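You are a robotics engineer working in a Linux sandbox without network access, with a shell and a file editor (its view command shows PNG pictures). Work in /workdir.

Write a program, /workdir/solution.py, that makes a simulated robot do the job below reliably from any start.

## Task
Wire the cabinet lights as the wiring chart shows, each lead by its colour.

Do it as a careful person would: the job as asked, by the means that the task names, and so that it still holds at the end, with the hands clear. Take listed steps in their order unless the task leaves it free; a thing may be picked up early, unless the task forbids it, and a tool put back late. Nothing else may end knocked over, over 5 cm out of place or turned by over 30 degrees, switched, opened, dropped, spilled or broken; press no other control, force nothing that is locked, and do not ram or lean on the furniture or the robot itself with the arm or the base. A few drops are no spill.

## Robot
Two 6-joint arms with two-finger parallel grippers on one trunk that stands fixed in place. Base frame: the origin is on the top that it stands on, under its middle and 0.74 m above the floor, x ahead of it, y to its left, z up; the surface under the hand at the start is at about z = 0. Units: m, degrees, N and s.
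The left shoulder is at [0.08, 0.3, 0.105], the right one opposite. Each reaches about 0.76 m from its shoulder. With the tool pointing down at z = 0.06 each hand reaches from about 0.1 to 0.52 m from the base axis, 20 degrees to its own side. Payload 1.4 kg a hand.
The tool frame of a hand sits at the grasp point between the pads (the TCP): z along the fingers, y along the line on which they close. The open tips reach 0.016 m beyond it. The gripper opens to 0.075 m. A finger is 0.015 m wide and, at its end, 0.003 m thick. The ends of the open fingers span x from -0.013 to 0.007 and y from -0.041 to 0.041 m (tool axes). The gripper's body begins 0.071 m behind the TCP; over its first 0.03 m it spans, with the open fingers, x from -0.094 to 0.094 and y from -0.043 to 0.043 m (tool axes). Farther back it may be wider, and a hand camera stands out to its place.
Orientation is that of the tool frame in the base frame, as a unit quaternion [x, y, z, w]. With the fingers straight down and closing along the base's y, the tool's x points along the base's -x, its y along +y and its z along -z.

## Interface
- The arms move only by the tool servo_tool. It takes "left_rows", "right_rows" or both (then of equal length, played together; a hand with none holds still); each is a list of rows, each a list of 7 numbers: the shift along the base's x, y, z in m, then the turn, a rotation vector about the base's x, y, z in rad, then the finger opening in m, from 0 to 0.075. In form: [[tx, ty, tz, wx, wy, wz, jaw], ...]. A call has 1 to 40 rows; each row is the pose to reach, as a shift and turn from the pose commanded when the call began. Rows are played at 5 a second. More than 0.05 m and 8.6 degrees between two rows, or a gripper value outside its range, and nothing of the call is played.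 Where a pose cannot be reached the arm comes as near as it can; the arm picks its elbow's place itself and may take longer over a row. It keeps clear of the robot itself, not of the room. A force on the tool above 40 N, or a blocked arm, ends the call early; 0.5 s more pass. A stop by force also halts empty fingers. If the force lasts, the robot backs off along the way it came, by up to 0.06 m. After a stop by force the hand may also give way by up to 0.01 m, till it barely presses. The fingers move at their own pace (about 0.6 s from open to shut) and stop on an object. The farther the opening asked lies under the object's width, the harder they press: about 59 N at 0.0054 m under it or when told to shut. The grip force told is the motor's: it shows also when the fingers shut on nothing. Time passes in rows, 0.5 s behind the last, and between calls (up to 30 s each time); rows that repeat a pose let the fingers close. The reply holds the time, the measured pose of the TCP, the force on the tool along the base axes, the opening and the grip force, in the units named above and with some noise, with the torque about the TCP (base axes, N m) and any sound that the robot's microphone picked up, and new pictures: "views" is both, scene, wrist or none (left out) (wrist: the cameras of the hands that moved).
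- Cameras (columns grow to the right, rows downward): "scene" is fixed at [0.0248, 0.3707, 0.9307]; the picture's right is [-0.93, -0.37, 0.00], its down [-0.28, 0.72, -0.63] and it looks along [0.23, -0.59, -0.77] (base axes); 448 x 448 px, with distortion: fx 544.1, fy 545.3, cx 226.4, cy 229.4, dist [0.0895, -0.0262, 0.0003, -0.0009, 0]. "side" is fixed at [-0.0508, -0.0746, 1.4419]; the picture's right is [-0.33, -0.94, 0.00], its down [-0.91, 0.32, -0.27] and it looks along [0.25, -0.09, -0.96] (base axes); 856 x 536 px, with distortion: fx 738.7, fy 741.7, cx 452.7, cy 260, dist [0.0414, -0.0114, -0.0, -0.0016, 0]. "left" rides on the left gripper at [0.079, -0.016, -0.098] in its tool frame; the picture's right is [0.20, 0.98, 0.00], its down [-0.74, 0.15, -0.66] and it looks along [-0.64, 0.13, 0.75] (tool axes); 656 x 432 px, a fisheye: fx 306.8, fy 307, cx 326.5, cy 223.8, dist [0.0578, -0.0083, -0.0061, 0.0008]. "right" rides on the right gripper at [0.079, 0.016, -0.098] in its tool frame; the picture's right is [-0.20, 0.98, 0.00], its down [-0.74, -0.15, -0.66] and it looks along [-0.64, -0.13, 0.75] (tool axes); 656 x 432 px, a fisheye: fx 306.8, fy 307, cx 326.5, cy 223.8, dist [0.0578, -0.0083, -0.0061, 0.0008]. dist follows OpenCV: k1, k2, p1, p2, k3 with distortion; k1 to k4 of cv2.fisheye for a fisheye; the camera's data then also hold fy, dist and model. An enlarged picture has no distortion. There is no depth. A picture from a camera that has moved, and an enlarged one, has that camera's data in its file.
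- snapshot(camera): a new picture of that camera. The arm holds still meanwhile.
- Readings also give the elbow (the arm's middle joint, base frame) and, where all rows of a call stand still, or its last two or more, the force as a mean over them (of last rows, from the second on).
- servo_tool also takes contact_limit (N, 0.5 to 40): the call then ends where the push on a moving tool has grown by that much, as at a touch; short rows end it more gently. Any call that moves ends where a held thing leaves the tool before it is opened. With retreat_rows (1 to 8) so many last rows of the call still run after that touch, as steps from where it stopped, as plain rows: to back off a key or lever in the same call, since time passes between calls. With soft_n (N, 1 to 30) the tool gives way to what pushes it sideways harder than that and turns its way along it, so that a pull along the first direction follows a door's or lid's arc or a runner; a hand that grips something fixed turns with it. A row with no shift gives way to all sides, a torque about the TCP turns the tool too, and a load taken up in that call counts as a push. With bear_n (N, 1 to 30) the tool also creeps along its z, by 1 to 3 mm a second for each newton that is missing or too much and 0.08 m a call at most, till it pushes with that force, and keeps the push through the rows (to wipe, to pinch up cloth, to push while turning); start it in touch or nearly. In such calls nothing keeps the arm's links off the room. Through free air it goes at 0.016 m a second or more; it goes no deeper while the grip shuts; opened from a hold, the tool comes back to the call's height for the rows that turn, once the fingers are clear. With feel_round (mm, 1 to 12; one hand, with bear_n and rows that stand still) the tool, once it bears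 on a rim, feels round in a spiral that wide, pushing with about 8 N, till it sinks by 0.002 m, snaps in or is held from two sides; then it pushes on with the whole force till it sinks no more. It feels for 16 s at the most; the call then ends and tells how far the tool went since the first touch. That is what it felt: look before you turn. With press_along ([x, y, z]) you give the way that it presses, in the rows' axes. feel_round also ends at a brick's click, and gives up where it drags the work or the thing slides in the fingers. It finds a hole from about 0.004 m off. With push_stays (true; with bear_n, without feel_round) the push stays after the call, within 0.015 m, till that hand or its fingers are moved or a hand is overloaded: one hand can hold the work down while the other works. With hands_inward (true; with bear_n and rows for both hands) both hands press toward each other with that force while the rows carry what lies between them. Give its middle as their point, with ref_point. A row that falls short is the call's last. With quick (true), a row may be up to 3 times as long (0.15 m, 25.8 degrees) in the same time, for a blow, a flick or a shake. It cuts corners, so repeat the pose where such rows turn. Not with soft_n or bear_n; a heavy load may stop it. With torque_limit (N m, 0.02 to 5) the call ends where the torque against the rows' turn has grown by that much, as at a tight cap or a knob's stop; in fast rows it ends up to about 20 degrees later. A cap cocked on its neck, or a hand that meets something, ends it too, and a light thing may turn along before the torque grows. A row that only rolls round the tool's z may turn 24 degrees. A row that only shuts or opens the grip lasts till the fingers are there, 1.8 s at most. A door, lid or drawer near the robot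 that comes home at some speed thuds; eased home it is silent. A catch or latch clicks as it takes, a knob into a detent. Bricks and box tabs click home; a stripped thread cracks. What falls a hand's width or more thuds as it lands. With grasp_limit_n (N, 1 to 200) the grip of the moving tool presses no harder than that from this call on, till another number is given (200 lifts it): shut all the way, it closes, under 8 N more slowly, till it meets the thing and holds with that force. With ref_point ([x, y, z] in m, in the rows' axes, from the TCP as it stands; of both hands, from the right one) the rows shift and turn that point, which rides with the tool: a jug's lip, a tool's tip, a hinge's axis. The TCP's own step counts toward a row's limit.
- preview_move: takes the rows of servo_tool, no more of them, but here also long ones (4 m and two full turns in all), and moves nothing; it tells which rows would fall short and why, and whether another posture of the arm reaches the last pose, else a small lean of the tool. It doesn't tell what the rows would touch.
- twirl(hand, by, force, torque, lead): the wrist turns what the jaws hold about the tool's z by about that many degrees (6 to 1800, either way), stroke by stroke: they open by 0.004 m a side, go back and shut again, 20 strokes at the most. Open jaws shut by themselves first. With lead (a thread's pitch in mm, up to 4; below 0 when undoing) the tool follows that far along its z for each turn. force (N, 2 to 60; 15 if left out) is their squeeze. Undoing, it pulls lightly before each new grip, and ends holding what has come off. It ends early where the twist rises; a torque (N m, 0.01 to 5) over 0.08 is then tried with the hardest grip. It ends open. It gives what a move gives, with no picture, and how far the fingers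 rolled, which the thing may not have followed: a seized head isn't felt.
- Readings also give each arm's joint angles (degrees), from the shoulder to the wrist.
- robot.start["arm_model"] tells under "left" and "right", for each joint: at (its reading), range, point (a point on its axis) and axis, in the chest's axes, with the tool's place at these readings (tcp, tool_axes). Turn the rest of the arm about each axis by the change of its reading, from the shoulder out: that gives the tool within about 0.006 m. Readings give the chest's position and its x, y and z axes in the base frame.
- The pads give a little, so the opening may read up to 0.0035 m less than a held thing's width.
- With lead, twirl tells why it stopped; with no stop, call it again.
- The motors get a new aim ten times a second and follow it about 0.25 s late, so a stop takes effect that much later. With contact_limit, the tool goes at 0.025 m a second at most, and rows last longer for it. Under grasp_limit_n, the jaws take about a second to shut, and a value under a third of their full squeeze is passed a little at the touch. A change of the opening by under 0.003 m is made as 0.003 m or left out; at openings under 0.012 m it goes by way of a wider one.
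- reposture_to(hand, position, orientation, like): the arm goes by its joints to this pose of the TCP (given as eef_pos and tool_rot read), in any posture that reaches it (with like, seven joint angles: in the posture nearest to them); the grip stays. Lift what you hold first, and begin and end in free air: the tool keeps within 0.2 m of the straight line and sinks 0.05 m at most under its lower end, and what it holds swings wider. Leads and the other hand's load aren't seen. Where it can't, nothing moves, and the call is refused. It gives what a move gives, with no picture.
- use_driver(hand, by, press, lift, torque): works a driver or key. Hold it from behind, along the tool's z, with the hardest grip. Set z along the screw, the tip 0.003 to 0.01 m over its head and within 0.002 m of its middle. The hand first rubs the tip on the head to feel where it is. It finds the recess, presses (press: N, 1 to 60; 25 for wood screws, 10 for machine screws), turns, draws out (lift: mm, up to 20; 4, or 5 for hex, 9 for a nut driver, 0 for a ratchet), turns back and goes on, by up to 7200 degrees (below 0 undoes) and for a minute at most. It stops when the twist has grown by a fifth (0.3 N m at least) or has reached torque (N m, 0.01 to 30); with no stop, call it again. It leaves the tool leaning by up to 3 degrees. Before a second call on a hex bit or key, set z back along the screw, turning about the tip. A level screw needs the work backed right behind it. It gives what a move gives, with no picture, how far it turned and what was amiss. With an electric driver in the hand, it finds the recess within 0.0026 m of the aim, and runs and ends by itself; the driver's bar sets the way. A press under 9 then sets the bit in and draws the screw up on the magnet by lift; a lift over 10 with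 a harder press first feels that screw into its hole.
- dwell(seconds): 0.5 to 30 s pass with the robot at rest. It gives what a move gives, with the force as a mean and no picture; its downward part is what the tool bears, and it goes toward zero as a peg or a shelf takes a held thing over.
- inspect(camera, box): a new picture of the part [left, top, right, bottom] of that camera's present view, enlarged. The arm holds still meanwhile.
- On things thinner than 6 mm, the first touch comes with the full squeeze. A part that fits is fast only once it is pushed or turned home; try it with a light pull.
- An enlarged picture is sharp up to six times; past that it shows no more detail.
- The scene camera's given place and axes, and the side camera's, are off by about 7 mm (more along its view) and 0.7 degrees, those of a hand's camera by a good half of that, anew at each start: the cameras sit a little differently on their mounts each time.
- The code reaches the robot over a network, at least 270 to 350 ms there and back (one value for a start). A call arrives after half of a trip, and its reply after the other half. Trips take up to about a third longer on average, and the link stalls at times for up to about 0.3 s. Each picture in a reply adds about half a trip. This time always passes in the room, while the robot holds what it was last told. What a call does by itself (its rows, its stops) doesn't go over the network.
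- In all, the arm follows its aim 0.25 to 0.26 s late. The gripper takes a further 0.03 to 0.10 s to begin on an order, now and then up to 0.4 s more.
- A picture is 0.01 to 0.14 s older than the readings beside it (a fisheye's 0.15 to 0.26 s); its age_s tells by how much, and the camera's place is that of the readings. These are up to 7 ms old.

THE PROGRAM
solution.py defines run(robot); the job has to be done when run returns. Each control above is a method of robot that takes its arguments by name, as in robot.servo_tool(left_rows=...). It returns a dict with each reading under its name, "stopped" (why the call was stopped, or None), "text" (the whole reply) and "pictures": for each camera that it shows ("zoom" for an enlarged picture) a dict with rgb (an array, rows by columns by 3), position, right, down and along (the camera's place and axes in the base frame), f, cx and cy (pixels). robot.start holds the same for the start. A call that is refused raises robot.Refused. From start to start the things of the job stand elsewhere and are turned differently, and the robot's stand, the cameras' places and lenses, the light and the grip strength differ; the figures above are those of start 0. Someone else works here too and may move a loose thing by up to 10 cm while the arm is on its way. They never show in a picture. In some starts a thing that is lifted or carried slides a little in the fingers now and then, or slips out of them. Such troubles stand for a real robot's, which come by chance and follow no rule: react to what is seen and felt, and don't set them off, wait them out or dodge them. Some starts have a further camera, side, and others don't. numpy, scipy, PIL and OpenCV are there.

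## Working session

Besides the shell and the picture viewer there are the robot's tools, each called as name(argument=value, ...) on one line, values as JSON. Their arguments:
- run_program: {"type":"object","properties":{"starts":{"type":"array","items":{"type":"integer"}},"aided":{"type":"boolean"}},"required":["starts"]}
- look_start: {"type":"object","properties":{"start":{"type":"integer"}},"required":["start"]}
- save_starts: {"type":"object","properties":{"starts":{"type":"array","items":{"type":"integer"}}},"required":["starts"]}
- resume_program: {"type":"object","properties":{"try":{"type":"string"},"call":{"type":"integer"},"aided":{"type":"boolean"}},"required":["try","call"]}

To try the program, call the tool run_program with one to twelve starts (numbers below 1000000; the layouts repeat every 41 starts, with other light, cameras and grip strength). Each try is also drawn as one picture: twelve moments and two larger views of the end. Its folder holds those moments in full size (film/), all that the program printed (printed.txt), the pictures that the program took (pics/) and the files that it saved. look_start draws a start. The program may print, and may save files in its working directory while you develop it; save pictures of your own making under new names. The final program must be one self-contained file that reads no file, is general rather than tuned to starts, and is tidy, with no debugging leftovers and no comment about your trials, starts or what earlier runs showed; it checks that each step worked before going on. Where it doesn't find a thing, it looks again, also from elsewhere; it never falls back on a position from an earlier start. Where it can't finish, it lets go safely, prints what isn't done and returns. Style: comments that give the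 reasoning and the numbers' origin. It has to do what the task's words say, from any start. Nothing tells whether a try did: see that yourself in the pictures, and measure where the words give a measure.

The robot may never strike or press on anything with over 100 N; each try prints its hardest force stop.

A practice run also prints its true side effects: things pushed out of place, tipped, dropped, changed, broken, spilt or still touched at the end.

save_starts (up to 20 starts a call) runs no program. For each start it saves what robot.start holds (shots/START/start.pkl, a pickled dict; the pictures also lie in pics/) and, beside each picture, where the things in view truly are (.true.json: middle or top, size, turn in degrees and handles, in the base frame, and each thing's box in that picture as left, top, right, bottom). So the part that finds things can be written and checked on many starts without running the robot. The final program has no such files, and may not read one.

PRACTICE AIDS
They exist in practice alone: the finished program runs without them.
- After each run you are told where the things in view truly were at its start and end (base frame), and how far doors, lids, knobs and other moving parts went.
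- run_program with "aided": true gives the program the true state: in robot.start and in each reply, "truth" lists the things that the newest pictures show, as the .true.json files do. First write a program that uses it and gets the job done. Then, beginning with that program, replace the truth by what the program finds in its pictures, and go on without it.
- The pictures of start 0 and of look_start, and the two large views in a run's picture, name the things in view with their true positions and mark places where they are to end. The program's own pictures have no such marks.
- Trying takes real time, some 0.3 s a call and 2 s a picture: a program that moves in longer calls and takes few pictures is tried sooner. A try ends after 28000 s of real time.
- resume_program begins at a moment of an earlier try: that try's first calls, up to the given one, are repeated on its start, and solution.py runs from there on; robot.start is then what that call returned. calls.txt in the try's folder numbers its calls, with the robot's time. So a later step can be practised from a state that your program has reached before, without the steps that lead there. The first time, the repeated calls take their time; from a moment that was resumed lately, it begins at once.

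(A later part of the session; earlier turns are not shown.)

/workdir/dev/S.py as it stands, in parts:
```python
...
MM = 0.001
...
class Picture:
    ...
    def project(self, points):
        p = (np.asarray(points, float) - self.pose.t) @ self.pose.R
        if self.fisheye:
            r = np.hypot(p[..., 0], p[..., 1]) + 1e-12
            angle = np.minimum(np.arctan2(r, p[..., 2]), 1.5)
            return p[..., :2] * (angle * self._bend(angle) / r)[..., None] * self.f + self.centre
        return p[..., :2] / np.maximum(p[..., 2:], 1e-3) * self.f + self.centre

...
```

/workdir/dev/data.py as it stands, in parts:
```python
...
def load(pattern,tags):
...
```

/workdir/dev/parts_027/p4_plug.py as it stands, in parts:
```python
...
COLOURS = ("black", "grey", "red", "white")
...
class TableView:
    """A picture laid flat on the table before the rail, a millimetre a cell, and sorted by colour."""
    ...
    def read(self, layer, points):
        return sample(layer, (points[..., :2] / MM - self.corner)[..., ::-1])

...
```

View /workdir/dev/m.png

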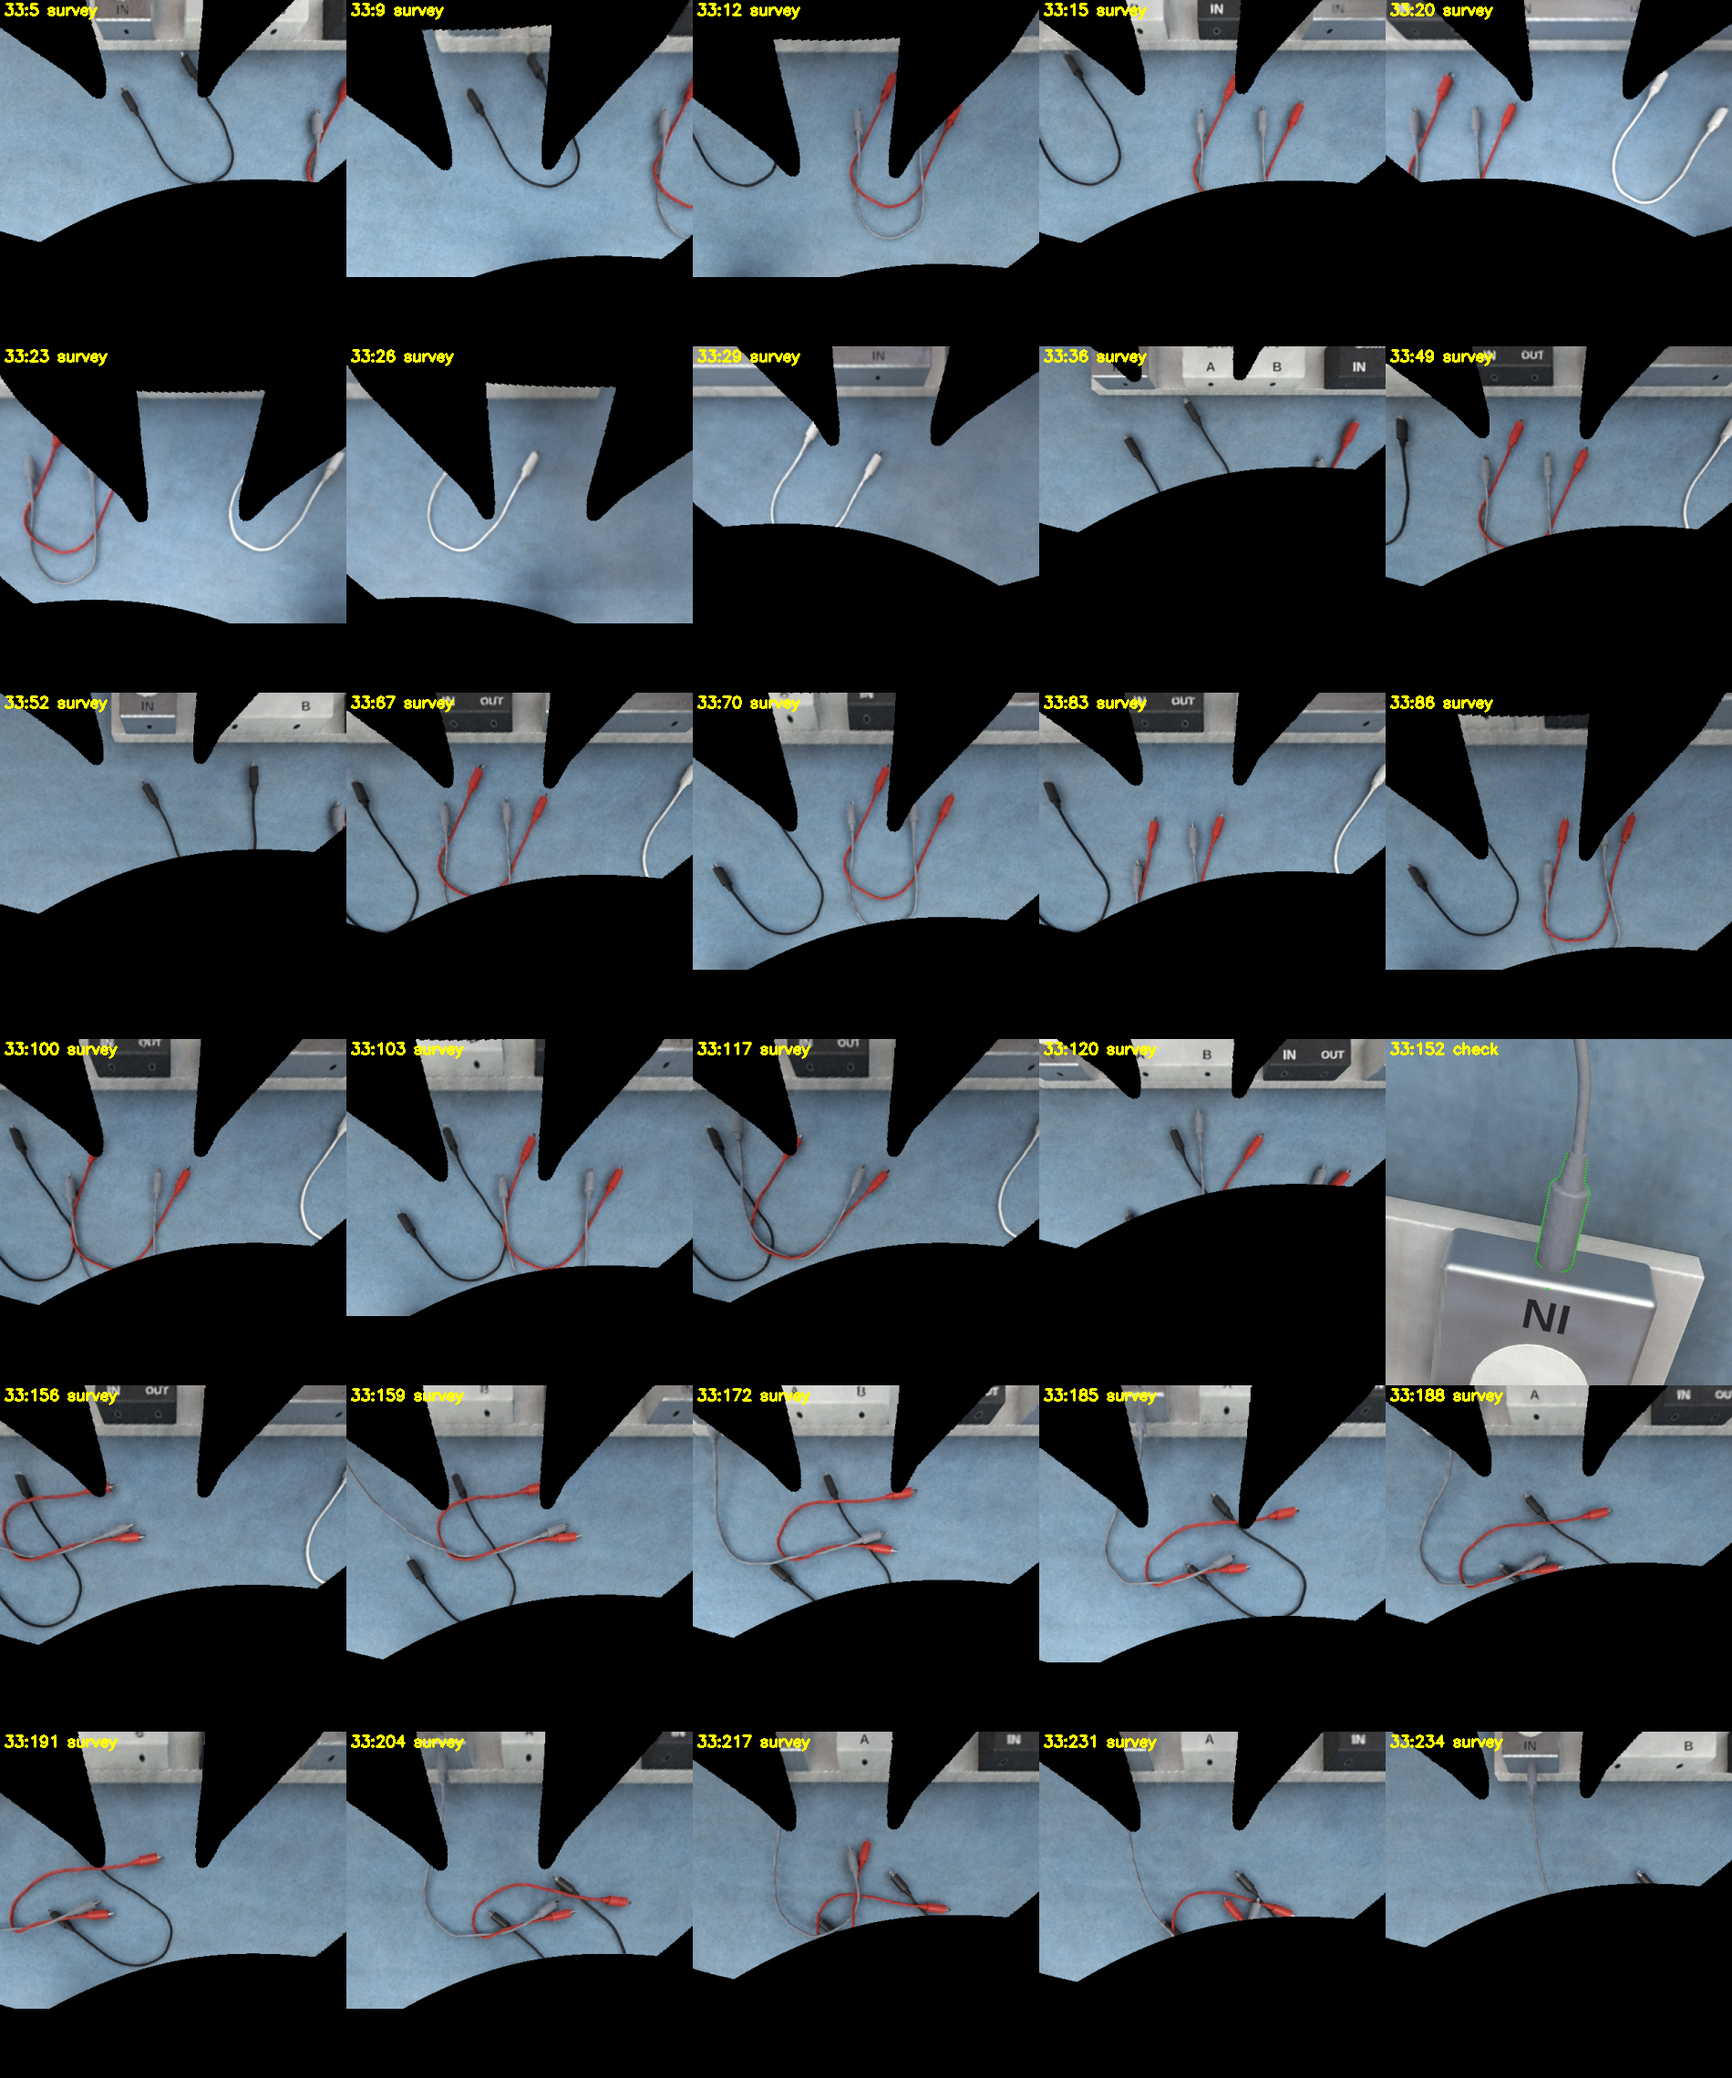

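```bash
cd /workdir; sed -n 88,128p parts/p4_plug.py; cat dev/data.py | head -40; cat > dev/t61.py <<'E'
from data import *
import sys
# run n x0 x1 y0 y1 : top view and maps
run=sys.argv[1]; rows=[]
for a in sys.argv[2:]:
    n0,x0,x1,y0,y1=map(int,a.split(','))
    for r,n,ps,tool,T in load(run,['survey','check','pinch']):
        if n['n']!=n0: continue
        p=ps[0]; v=TableView(p)
        xs=np.arange(x1,x0,-0.25)*MM; ys=np.arange(y1,y0,-0.25)*MM
        P=np.stack(np.meshgrid(xs,ys,indexing='ij')+[np.full((len(xs),len(ys)),0.003)],-1) if False else np.dstack([*np.meshgrid(xs,ys,indexing='ij'),np.full((len(xs),len(ys)),0.003)])
        uv=p.project(P.reshape(-1,3)).reshape(len(xs),len(ys),2).astype(np.float32)
        im=cv2.remap(p.rgb,uv[...,0],uv[...,1],cv2.INTER_CUBIC)[...,::-1]
        m=np.zeros(im.shape)
        for c,col in zip(COLOURS,((255,80,0),(0,255,0),(0,0,255),(255,255,255))): m+=v.read(v.maps[c],P)[...,None]*col
        rows+= [im,m.clip(0,255).astype(np.uint8)]
h=max(r.shape[0] for r in rows); cv2.imwrite('dev/m.png',np.hstack([np.pad(r,((0,h-r.shape[0]),(0,4),(0,0))) for r in rows]))
E
python dev/t61.py 029_start33 70,-250,-30,-10,150 
```

```text
    RANGE = 320  # cells from the camera's foot
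    # Strips along a plug, counted from the middle of its body: on it, and just clear of it.
    BODY, BESIDE = zone(range(-10, 11, 4), (3.2, 4.2)), zone(range(-14, 15, 4), (10,))
    SLEEVE, CABLE, NECK = zone((-22, -19, -16), (-2, 0, 2)), zone(range(-41, -26, 3), (0,)), zone((-31, -27, -23), (6,))

    def __init__(self, picture):
        self.eye = eye = picture.pose.t
        self.corner = np.round(eye[:2] / MM) - self.RANGE
        cells = np.moveaxis(np.indices((2 * self.RANGE,) * 2), 0, -1)
        places = np.dstack([(cells + self.corner) * MM, np.full(cells.shape[:2], PLUG_RADIUS)])
        pixels = picture.project(places).astype(np.float32)
        light, blue, usable = (cv2.remap(image, pixels, None, cv2.INTER_LINEAR)
                               for image in (picture.light, picture.blue, picture.usable))
        ground = eye + (places - eye) * eye[2] / (eye[2] - PLUG_RADIUS)
        on_board = ground[..., 0] > 0
        steep = np.linalg.norm(places - eye, axis=-1) < 2.1 * eye[2]  # flatter views smear a plug too much
        seen = (usable > 0) & ~on_board & steep
        self.seen = seen.astype(np.float32)

        # The mat's own look, which light and shade change from place to place, is a wide
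        # mean over what is most like it.
        mat = seen & (blue > (np.percentile(blue[seen], 70) if seen.any() else 0) - 0.15)
        for _ in range(3):
            share = cv2.blur(mat.astype(np.float32), (51, 51)) + 0.02
            mat_light, mat_blue = ((cv2.blur(image * mat, (51, 51)) + 0.02 * (image * mat).sum() / max(mat.sum(), 1))
                                   / share for image in (light, blue))
            lighter, greyer = light - mat_light, mat_blue - blue
            mat = seen & (np.abs(lighter) < 0.25) & (greyer < 0.07)

        # Against the mat, in logarithms: black is 0.9 darker, white 0.55 lighter, grey as light as the
        # mat; these three are 0.1 to 0.3 less blue, and red 1.2. The limits lie about half way.
        red = ramp(greyer, 0.45, 0.8)
        black, white = ramp(-lighter, 0.4, 0.7) * (1 - red), ramp(lighter, 0.15, 0.35) * (1 - red)
        fringes = cv2.dilate(np.maximum(red, np.maximum(black, white)), np.ones((3, 3)))
        tint = 1.3 * cv2.GaussianBlur(red * self.seen, (0, 0), 2.2)  # the cameras smear red onto the mat beside it
        grey = ramp(greyer - tint, 0.04, 0.12) * (1 - fringes)
        self.maps = {name: (layer * self.seen).astype(np.float32)
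                     for name, layer in zip(COLOURS, (black, grey, red, white))}
        self.covered = np.max(list(self.maps.values()), 0)

from S import *
import pickle,glob
np.set_printoptions(suppress=True,linewidth=200,precision=2)
def read_log(run):
    f=open(f'/workdir/runs/{run}/log.pkl','rb'); L=pickle.load(f)
    if isinstance(L,list): return L
    L=[L]
    while True:
        try: L.append(pickle.load(f))
        except Exception: return L
def load(pattern,tags):
    for r in sorted(glob.glob('/workdir/runs/'+pattern)):
        try: N=pickle.load(open(r+'/notes.pkl','rb'))
        except FileNotFoundError: continue
        L=read_log(r.split('/')[-1])
        for n in N:
            if n['tag'] not in tags: continue
            ps=[Picture(list(L[n['n']+i][2]['pictures'].values())[0]) for i in range(n['k'])]
            tool=Pose(*n['tool'])
            for p in ps: p.pose=Pose(*n['cam']); blank_out_hand(p,tool,n['opening'],0.02)
            rail=Pose([*n['state'][:2],0],rot(Z*n['state'][2]))
            T=[]
            for t in n['truth'] or []:
                if 'plug' in t['name']:
                    R=rot(Z*((t['yaw']+90)*DEG-n['state'][2])); T.append((t['name'].split()[0],Pose(rail.inverse()(t['centre'])+13*MM*R@X,R)))
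            yield r.split('/')[-1],n,ps,tool,T
def top(p,cell=1*MM,xs=(-0.4,0.06),ys=(-0.45,0.45),z=0.006):
    x,y=np.arange(*xs,cell),np.arange(*ys,cell)
    g=np.stack(np.broadcast_arrays(x[:,None],y[None],z),-1); px=p.project(g).astype(np.float32)
    return cv2.remap(p.rgb,px,None,cv2.INTER_LINEAR)*p.sees(px)[...,None].astype(np.uint8)
def cached(pattern,tags):
    for f in sorted(glob.glob('/workdir/dev/cache/'+pattern+'.pkl')):
        for d in pickle.load(open(f,'rb')):
            if d['tag'] not in tags: continue
            R=d['pose'][1]
            p=Picture(dict(rgb=d['rgb'],position=d['pose'][0],right=R[:,0],down=R[:,1],along=R[:,2],f=d['f'][0],fy=d['f'][1],cx=d['centre'][0],cy=d['centre'][1],model='fisheye',dist=d['dist']))
            p.usable=d['usable'].copy()
            for s in d['done']: p.blank_out(seated(s)(PLUG_SHAPE[::2]),0.01)
            yield d,p
```

View /workdir/dev/m.png

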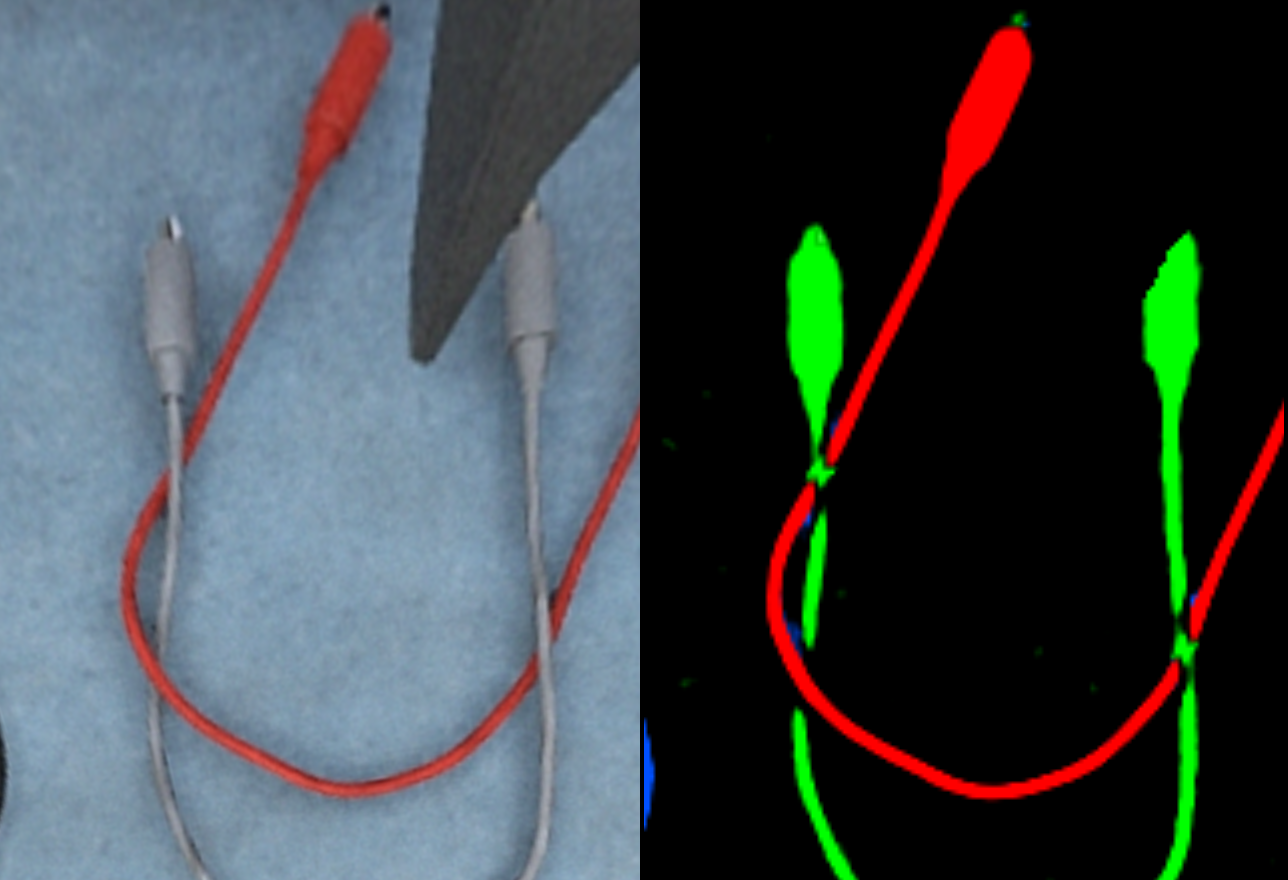

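```bash
cd /workdir; python - <<'E'
import glob,re,collections
by=collections.defaultdict(list)
for f in sorted(glob.glob('runs/02[6-9]*/out.txt')):
    k=None
    for l in open(f):
        if l.startswith(('aside','draw')): k=int(re.search(r'hold (\d+)',l)[1]); n=l.split()[1]
        if l.startswith('plug in'): k=None
        if l.startswith('  shut') and k is not None: by[min(k,10)].append((round(float(l.split()[1])*1000,1),f[5:16].replace('_start',':').strip('/'),n))
for k in sorted(by): print(k,[x[0] for x in sorted(by[k])] if k<10 else sorted(by[k]))
E
grep -n "LEAD_LENGTH =\|CABLE_RADIUS =\|PLUG_RADIUS =\|BODY_LENGTH" parts/p[34]*.py | head -5; sed -n 1,40p parts/p4_plug.py
```

```text
2 [11.1, 11.3, 11.3, 11.3, 11.4, 11.4, 11.4, 11.4, 11.4, 11.4, 11.5, 11.5, 11.5, 11.5, 11.5, 11.5, 11.5, 11.5, 11.5, 11.5, 11.5, 11.5, 11.5, 11.5, 11.5, 11.5, 11.5, 11.5, 11.5, 11.6, 11.6, 11.6, 11.6, 11.6, 11.6, 11.6, 11.6, 11.6, 11.6, 11.6, 11.6, 11.6, 11.6, 11.6, 11.6, 11.6, 11.6, 11.6, 11.6, 11.6, 11.6, 11.6, 11.6, 11.6, 11.6, 11.6, 11.6, 11.6, 11.6, 11.7, 11.7, 11.7, 11.7, 11.7, 11.7, 11.7, 11.7, 11.7, 11.8, 11.8, 11.8, 11.8, 11.8, 11.8, 11.8, 11.8, 11.8, 11.8, 11.8, 11.8, 11.9, 11.9, 11.9, 11.9, 11.9, 11.9, 11.9, 11.9, 11.9, 11.9, 11.9, 11.9, 11.9, 11.9, 11.9, 12.0, 12.0, 12.0, 16.7, 24.0]
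4 [11.3, 11.6, 11.6, 11.6, 11.7, 11.9, 15.4]
6 [7.0, 11.2, 11.2, 11.6, 11.6, 11.8, 12.3, 14.6]
8 [1.2, 13.2, 23.5]
9 [1.6, 2.7, 2.8, 2.9, 2.9]
10 [(0.0, '026:17', '59'), (1.5, '027:22', '587'), (2.4, '028:20', '519'), (2.4, '029:33', '556'), (2.7, '027:28', '386'), (2.7, '029:33', '474'), (2.8, '026:19', '162'), (2.8, '027:19', '298'), (2.8, '027:26', '384'), (2.8, '028:19', '379'), (2.9, '029:22', '355'), (2.9, '029:30', '220'), (3.0, '027:28', '237'), (3.0, '027:28', '425'), (3.0, '029:33', '192'), (3.0, '029:33', '511'), (3.0, '029:33', '529'), (3.1, '027:20', '139'), (3.1, '027:26', '339'), (3.1, '027:28', '201'), (3.1, '028:20', '265'), (3.2, '027:19', '162'), (3.2, '029:33', '160'), (3.2, '029:33', '205'), (3.2, '029:33', '87'), (3.3, '027:21', '209'), (3.3, '027:28', '309'), (5.1, '029:33', '173'), (5.1, '029:33', '71'), (5.9, '027:28', '273'), (7.3, '027:21', '79'), (11.0, '028:22', '611'), (11.9, '029:33', '491'), (13.2, '028:22', '589'), (20.9, '028:22', '348')]
parts/p4_plug.py:9:PLUG_RADIUS, BODY_LENGTH, BARREL_LENGTH, CABLE_RADIUS = 6 * MM, 26 * MM, 10 * MM, 2.5 * MM
parts/p4_plug.py:10:LEAD_LENGTH = 0.33
parts/p4_plug.py:14:PLUG_TIP, PLUG_MIDDLE, PLUG_NECK = X * BARREL_LENGTH, -X * BODY_LENGTH / 2, -X * 40 * MM


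# ---------------------------------------------------------------------------
# The plugs
# ---------------------------------------------------------------------------
# A plug's frame: the origin is the middle of the body's front face, x runs out along the barrel.

COLOURS = ("black", "grey", "red", "white")
PLUG_RADIUS, BODY_LENGTH, BARREL_LENGTH, CABLE_RADIUS = 6 * MM, 26 * MM, 10 * MM, 2.5 * MM
LEAD_LENGTH = 0.33
# A trace is a row of frames on the table, 5 mm apart, with x toward the plug's tip. So many lie
# along the plug, on to where the cable sags when it is lifted, and on to past the lead's middle.
ON_PLUG, NEAR_PLUG, FULL_TRACE = 8, 11, 48
PLUG_TIP, PLUG_MIDDLE, PLUG_NECK = X * BARREL_LENGTH, -X * BODY_LENGTH / 2, -X * 40 * MM


def lathe(profile):
    """Points on the rings of a turned solid; the profile lists x and radius in mm."""
    angles = np.arange(32) * np.pi / 16
    return np.array([(x, r * np.cos(a), r * np.sin(a)) for x, r in profile for a in angles]) * MM


class PlugModel:
    """The outline of a plug of one colour against the mat, or with no colour against whatever lies behind it."""

    BODY = lathe([(0.2, 5.2), (-0.2, 5.8), (-1, 6.1), (-25.4, 6.1), (-26.2, 5.8), (-26.6, 5.2)])
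    SLEEVE = lathe([(-26.6, 4.1), (-36, 2.9)])
    BARREL = lathe([(0, 2.75), (8.6, 2.75), (9.6, 2.3), (10, 1.6)])
    CABLE = lathe([(-35, 2.6), (-50, 4.5)])  # where it may be: it only hides
    # Every plug is less blue than the mat; black and white ones differ in lightness too.
    CONTRAST = {"black": (0.7, 0.7), "grey": (0.0, 3.0), "red": (0.0, 0.7), "white": (-0.7, 1.2)}

    def __init__(self, colour):
        self.contrast = self.CONTRAST.get(colour)

    def outline(self, picture):
        parts = self.BODY, self.SLEEVE, self.BARREL, self.CABLE
        pixels = [picture.project(part).astype(np.float32) for part in parts]
        hulls = [cv2.convexHull(part, returnPoints=False)[:, 0] for part in pixels]
        points, along, out = [], [], []
```

```bash
cd /workdir && ls parts dev runs | head -150 && wc -l parts/*
```

```text
dev:
G.pkl
G2.pkl
S.py
ba.py
ba2.py
ba3.py
build.sh
cache
cache_views.py
cam.py
data.py
dbg.py
e1.py
e10.py
e11.py
e2.py
e3.py
e4.py
e5.py
e6.py
e7.py
e8.py
e9.py
edit1.py
edit2.py
edit3.py
edit4.py
edit5.py
ev.sh
full.py
kin.py
lib0.py
m.png
m2.png
mont.py
names.py
nudges.pkl
parts_019
parts_020
parts_021
parts_022
parts_025
parts_026
parts_027
pre.py
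pushes.pkl
rails.pkl
show.py
sub.py
t1.py
t10.py
t11.py
t12.py
t13.py
t14.py
t15.py
t16.py
t17.py
t18.py
t19.py
t2.py
t20.py
t21.py
t22.py
t23.py
t24.py
t25.py
t26.py
t27.py
t3.py
t30.py
t31.py
t32.py
t33.py
t34.py
t35.py
t36.py
t37.py
t38.py
t39.py
t4.py
t40.py
t41.py
t42.py
t43.py
t44.py
t45.py
t46.py
t47.py
t48.py
t49.py
t5.py
t50.py
t51.py
t52.py
t53.py
t54.py
t55.py
t56.py
t57.py
t58.py
t59.py
t6.py
t60.py
t61.py
t7.py
t8.py
t9.py
truth.py
x.pkl

parts:
p0_head.py
p1_geom.py
p2a_calib.py
p2b_fit.py
p3_rail.py
p4_plug.py
p5_chart.py
p6_arm.py
p7_grip.py
p8_bench.py
p9_job.py

runs:
004_start0
005_start0
006_start0
007_start0
008_start0
009_start0
010_start0
011_start0
012_start0
013_start0
014_start0
015_start0
017_start9
018_start1
018_start14
018_start25
018_start40
019_start0
019_start1
019_start14
019_start25
020_start0
020_start1
020_start12
    15 parts/p0_head.py
   141 parts/p1_geom.py
   179 parts/p2a_calib.py
    82 parts/p2b_fit.py
   129 parts/p3_rail.py
   253 parts/p4_plug.py
    37 parts/p5_chart.py
   247 parts/p6_arm.py
    66 parts/p7_grip.py
   267 parts/p8_bench.py
   606 parts/p9_job.py
  2022 total
```

```bash
cd /workdir && cat parts/p4*.py
```

```text
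# ---------------------------------------------------------------------------
# The plugs
# ---------------------------------------------------------------------------
# A plug's frame: the origin is the middle of the body's front face, x runs out along the barrel.

COLOURS = ("black", "grey", "red", "white")
PLUG_RADIUS, BODY_LENGTH, BARREL_LENGTH, CABLE_RADIUS = 6 * MM, 26 * MM, 10 * MM, 2.5 * MM
LEAD_LENGTH = 0.33
# A trace is a row of frames on the table, 5 mm apart, with x toward the plug's tip. So many lie
# along the plug, on to where the cable sags when it is lifted, and on to past the lead's middle.
ON_PLUG, NEAR_PLUG, FULL_TRACE = 8, 11, 48
PLUG_TIP, PLUG_MIDDLE, PLUG_NECK = X * BARREL_LENGTH, -X * BODY_LENGTH / 2, -X * 40 * MM


def lathe(profile):
    """Points on the rings of a turned solid; the profile lists x and radius in mm."""
    angles = np.arange(32) * np.pi / 16
    return np.array([(x, r * np.cos(a), r * np.sin(a)) for x, r in profile for a in angles]) * MM


class PlugModel:
    """The outline of a plug of one colour against the mat, or with no colour against whatever lies behind it."""

    BODY = lathe([(0.2, 5.2), (-0.2, 5.8), (-1, 6.1), (-25.4, 6.1), (-26.2, 5.8), (-26.6, 5.2)])
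    SLEEVE = lathe([(-26.6, 4.1), (-36, 2.9)])
    BARREL = lathe([(0, 2.75), (8.6, 2.75), (9.6, 2.3), (10, 1.6)])
    CABLE = lathe([(-35, 2.6), (-50, 4.5)])  # where it may be: it only hides
    # Every plug is less blue than the mat; black and white ones differ in lightness too.
    CONTRAST = {"black": (0.7, 0.7), "grey": (0.0, 3.0), "red": (0.0, 0.7), "white": (-0.7, 1.2)}

    def __init__(self, colour):
        self.contrast = self.CONTRAST.get(colour)

    def outline(self, picture):
        parts = self.BODY, self.SLEEVE, self.BARREL, self.CABLE
        pixels = [picture.project(part).astype(np.float32) for part in parts]
        hulls = [cv2.convexHull(part, returnPoints=False)[:, 0] for part in pixels]
        points, along, out = [], [], []
        for k in (0, 1):
            corners = parts[k][hulls[k]]
            corners = np.r_[corners, corners[:1]]
            way = np.r_[0, np.cumsum(np.linalg.norm(np.diff(picture.project(corners), axis=0), axis=1))]
            marks = np.linspace(0, way[-1], 90 if k == 0 else 40, endpoint=False)
            before, here, after = (np.stack([np.interp(marks + d, way[:-1], corners[:-1, i], period=way[-1])
                                             for i in range(3)], -1) for d in (-way[-1] / 200, 0, way[-1] / 200))
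            free = picture.sees(picture.project(here))
            for other in set(range(4)) - {k}:
                hull = pixels[other][hulls[other]]
                free &= [cv2.pointPolygonTest(hull, pixel.tolist(), True) < -1 for pixel in picture.project(here)]
            side = unit(np.cross(after - before, here - picture.pose.t))
            points.append(here[free])
            along.append(unit(after - before)[free])
            out.append((side * np.sign(dot(side, here - parts[k].mean(0)))[:, None])[free])
        points, along, out = map(np.concatenate, (points, along, out))
        if self.contrast:
            return points, along, out, np.tile(self.contrast, (len(points), 1))
        outside, inside = (picture.project(points + offset * MM * out) for offset in (1.5, -1.5))
        rise = np.stack([sample(image, outside) - sample(image, inside) for image in (picture.light, picture.blue)], -1)
        return points, along, out, unit(rise * [1, 2]) * [1, 2]


PLUG_THERE = 0.28  # the outline agrees by 0.35 to 1 with a plug, and by less than 0.15 with bare mat


def fit_plug(colour, pictures, plug, spread, pivot=PLUG_MIDDLE):
    """A plug's pose, refined within this spread (shift and turn in its own axes), and the outline's agreement."""
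    camera = pictures[0].pose
    start = plug.inverse() @ camera
    step, _, agreement = fit_outline(PlugModel(colour), pictures, start, pivot, np.diag(np.square(spread)))
    for picture in pictures:
        picture.pose = camera
    return camera @ start.moved(step, pivot).inverse(), agreement


def ramp(values, low, high):
    return np.clip((values - low) / (high - low), 0, 1)


def zone(xs, ys):
    """A grid of points on the table, from millimetres."""
    return np.array([(x, y, 0) for x in xs for y in ys]) * MM


class TableView:
    """A picture laid flat on the table before the rail, a millimetre a cell, and sorted by colour."""

    RANGE = 320  # cells from the camera's foot
    # Strips along a plug, counted from the middle of its body: on it, and just clear of it.
    BODY, BESIDE = zone(range(-10, 11, 4), (3.2, 4.2)), zone(range(-14, 15, 4), (10,))
    SLEEVE, CABLE, NECK = zone((-22, -19, -16), (-2, 0, 2)), zone(range(-41, -26, 3), (0,)), zone((-31, -27, -23), (6,))

    def __init__(self, picture):
        self.eye = eye = picture.pose.t
        self.corner = np.round(eye[:2] / MM) - self.RANGE
        cells = np.moveaxis(np.indices((2 * self.RANGE,) * 2), 0, -1)
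        places = np.dstack([(cells + self.corner) * MM, np.full(cells.shape[:2], PLUG_RADIUS)])
        pixels = picture.project(places).astype(np.float32)
        light, blue, usable = (cv2.remap(image, pixels, None, cv2.INTER_LINEAR)
                               for image in (picture.light, picture.blue, picture.usable))
        ground = eye + (places - eye) * eye[2] / (eye[2] - PLUG_RADIUS)
        on_board = ground[..., 0] > 0
        steep = np.linalg.norm(places - eye, axis=-1) < 2.1 * eye[2]  # flatter views smear a plug too much
        seen = (usable > 0) & ~on_board & steep
        self.seen = seen.astype(np.float32)

        # The mat's own look, which light and shade change from place to place, is a wide
        # mean over what is most like it.
        mat = seen & (blue > (np.percentile(blue[seen], 70) if seen.any() else 0) - 0.15)
        for _ in range(3):
            share = cv2.blur(mat.astype(np.float32), (51, 51)) + 0.02
            mat_light, mat_blue = ((cv2.blur(image * mat, (51, 51)) + 0.02 * (image * mat).sum() / max(mat.sum(), 1))
                                   / share for image in (light, blue))
            lighter, greyer = light - mat_light, mat_blue - blue
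            mat = seen & (np.abs(lighter) < 0.25) & (greyer < 0.07)

        # Against the mat, in logarithms: black is 0.9 darker, white 0.55 lighter, grey as light as the
        # mat; these three are 0.1 to 0.3 less blue, and red 1.2. The limits lie about half way.
        red = ramp(greyer, 0.45, 0.8)
        black, white = ramp(-lighter, 0.4, 0.7) * (1 - red), ramp(lighter, 0.15, 0.35) * (1 - red)
        fringes = cv2.dilate(np.maximum(red, np.maximum(black, white)), np.ones((3, 3)))
        tint = 1.3 * cv2.GaussianBlur(red * self.seen, (0, 0), 2.2)  # the cameras smear red onto the mat beside it
        grey = ramp(greyer - tint, 0.04, 0.12) * (1 - fringes)
        self.maps = {name: (layer * self.seen).astype(np.float32)
                     for name, layer in zip(COLOURS, (black, grey, red, white))}
        self.covered = np.max(list(self.maps.values()), 0)

    def read(self, layer, points):
        return sample(layer, (points[..., :2] / MM - self.corner)[..., ::-1])

    def shows(self, plug):
        """Whether the view takes in all of a plug that lies there, and the mat round it."""
        return self.read(self.seen, plug(zone((-45, -20, 0), (-12, 12)))).min() > 0.5

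    def slant(self, point):
        """How flat the line of sight to a point on the table is: 1 from straight above, 2 at 60 degrees."""
        return np.linalg.norm(point - self.eye) / self.eye[2]

    def beside(self, frame, radius, reach):
        """The covered share of the strips on both sides of a round thing that lies along a frame's x."""
        sight = frame.inverse()(self.eye)
        edge = radius * np.hypot(1, sight[1] / sight[2]) + 3.5 * MM  # seen aslant it is wider, and blurred
        ys = np.linspace(edge, max(reach, edge + 3 * MM), 4) / MM
        points = frame(zone(range(-12, 13, 2), np.r_[ys, -ys]))
        seen = self.read(self.seen, points).mean()
        return self.read(self.covered, points).mean() / max(seen, 0.01), seen

    def shares(self, frame, xs, ys):
        """The share of each colour in a patch (mm) of a frame."""
        return {colour: self.read(layer, frame(zone(xs, ys))).mean() for colour, layer in self.maps.items()}

    def match(self, layer, wide, middles, headings):
        """How much like a plug the layer is at each of these places and headings: 1 at best."""
        view = np.r_[middles.mean(0), PLUG_RADIUS] - self.eye
        axis = np.c_[np.cos(headings), np.sin(headings), 0 * headings]
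        across = unit(np.cross(axis, view))
        across = across - view * across[:, 2:] / view[2]  # a round thing seen aslant lies wider on the table

        def mean(image, strip):
            offsets = strip[:, :1] * axis[:, None, :2] + strip[:, 1:2] * across[:, None, :2]
            return self.read(image, middles[:, None, None] + offsets).mean(-1)

        def sides(image, strip):
            return np.array([mean(image, strip * [1, side, 1]) for side in (-1, 1)])

        tail, head = mean(wide, self.CABLE), mean(wide, -self.CABLE)
        unseen = 1 - sides(self.seen, self.BESIDE).min(0)
        return (0.7 * sides(layer, self.BODY).min(0) + 0.2 * tail - 0.3 * head - 0.2 * unseen
                + 0.1 * (mean(layer, self.SLEEVE) - mean(layer, -self.SLEEVE))
                - 0.4 * sides(layer, self.BESIDE).max(0) - 0.3 * sides(layer, self.NECK).mean(0))

    def find_plugs(self, colour):
        """The loose plugs of a colour, best first."""
        layer = self.maps[colour]
        wide = cv2.dilate(layer, np.ones((3, 3)))  # a cable may bend away a little
        thick = cv2.GaussianBlur(layer, (0, 0), 4.5)
        grid, found = zone(range(-3, 4), range(-3, 4))[:, :2], []
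        for _ in range(10):
            cell = np.array(np.unravel_index(thick.argmax(), thick.shape))
            if thick[tuple(cell)] < 0.5:
                break
            cv2.circle(thick, cell[::-1].tolist(), 18, 0, -1)
            middle, heading = (cell + self.corner) * MM, 0.0
            for gap, turns in ((2.0, np.arange(0, 360, 12)), (0.7, np.arange(-9, 10, 3))):
                middles, headings = middle + gap * grid, heading + turns * DEG
                scores = self.match(layer, wide, middles, headings)
                i, j = np.unravel_index(scores.argmax(), scores.shape)
                middle, heading = middles[i], headings[j]
            plug = lying(middle, heading)
            if scores[i, j] > 0.45 and plug(PLUG_TIP)[0] < 6 * MM:  # else it reaches into the board: a socket has it
                found.append(Sighting(colour, float(scores[i, j]), plug, self))
        return distinct(sorted(found, key=lambda sighting: -sighting.score))

    def follow(self, colour, frames):
        """A lead's trace, carried on as far as this view shows its cable."""
        frames = list(frames)
        point, heading = frames[-1].t, heading_of(frames[-1])
        turns, ahead = np.arange(-24, 25, 4) * DEG, np.arange(2.5, 21, 2.5)[:, None, None] * MM
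        while len(frames) < FULL_TRACE:
            ways = -np.c_[np.cos(heading + turns), np.sin(heading + turns), 0 * turns]
            along = self.read(self.maps[colour], point + ahead * ways)
            scores = np.maximum(along[:4].mean(0), 0.8 * along[4:].mean(0)) - 0.2 * np.abs(turns)  # on past a crossing
            if scores.max() < 0.3:
                break
            point, heading = point + 5 * MM * ways[scores.argmax()], heading + turns[scores.argmax()]
            frames.append(Pose(point, rot(Z * heading)))
        return frames

    def crossings(self, colour, frames, wary=True):
        """Where other leads lie over a traced one, as (the frame's index, their colour).

        Such a lead leaves a gap in this one's colour. To the wary, one that shows on both sides
        of the plug or just behind it counts as well: there a miss costs more than a false alarm.
        """
        found = []
        for k, frame in enumerate(frames):
            def patch(xs, ys):
                return frame(zone(xs, ys)).reshape(len(xs), len(ys), 3)

            line, edge = patch(range(-2, 3), (-1.5, 0, 1.5)), np.interp(k, (4, 7), (10, 6.5))
            gap = (self.read(self.maps[colour], line).max(1) < 0.4) & (self.read(self.seen, line).min() > 0.5) & (k > 0)
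            for other in COLOURS:
                sides = [self.read(self.maps[other], patch(range(-8, 9), side * (edge + np.arange(3)))).mean(1).max() > 0.5
                         for side in (-1, 1)]
                beside = any(sides) or (colour, other) == ("red", "grey")  # which is lost in the red's smear
                if other != colour and (gap.any() and beside or wary and k <= NEAR_PLUG and all(sides)):
                    found.append((k, other))
        return found


Sighting = namedtuple("Sighting", "colour score pose view")


def lying(middle, heading):
    """The pose of a plug on the table."""
    R = rot(Z * heading)
    return Pose(np.r_[middle[:2], PLUG_RADIUS] - R @ PLUG_MIDDLE, R)


def at_height(pose, height):
    return Pose([*pose.t[:2], height], pose.R)


def overlap(plug, other):
    """Whether two plugs would lie in each other."""
    line = np.outer(np.linspace(-30 * MM, 0, 7), X)
    return np.linalg.norm(plug(line)[:, None] - other(line), axis=-1).min() < 8 * MM


def distinct(sightings):
    """The first sighting of each plug."""
    return [one for k, one in enumerate(sightings) if not any(overlap(one.pose, other.pose) for other in sightings[:k])]
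```

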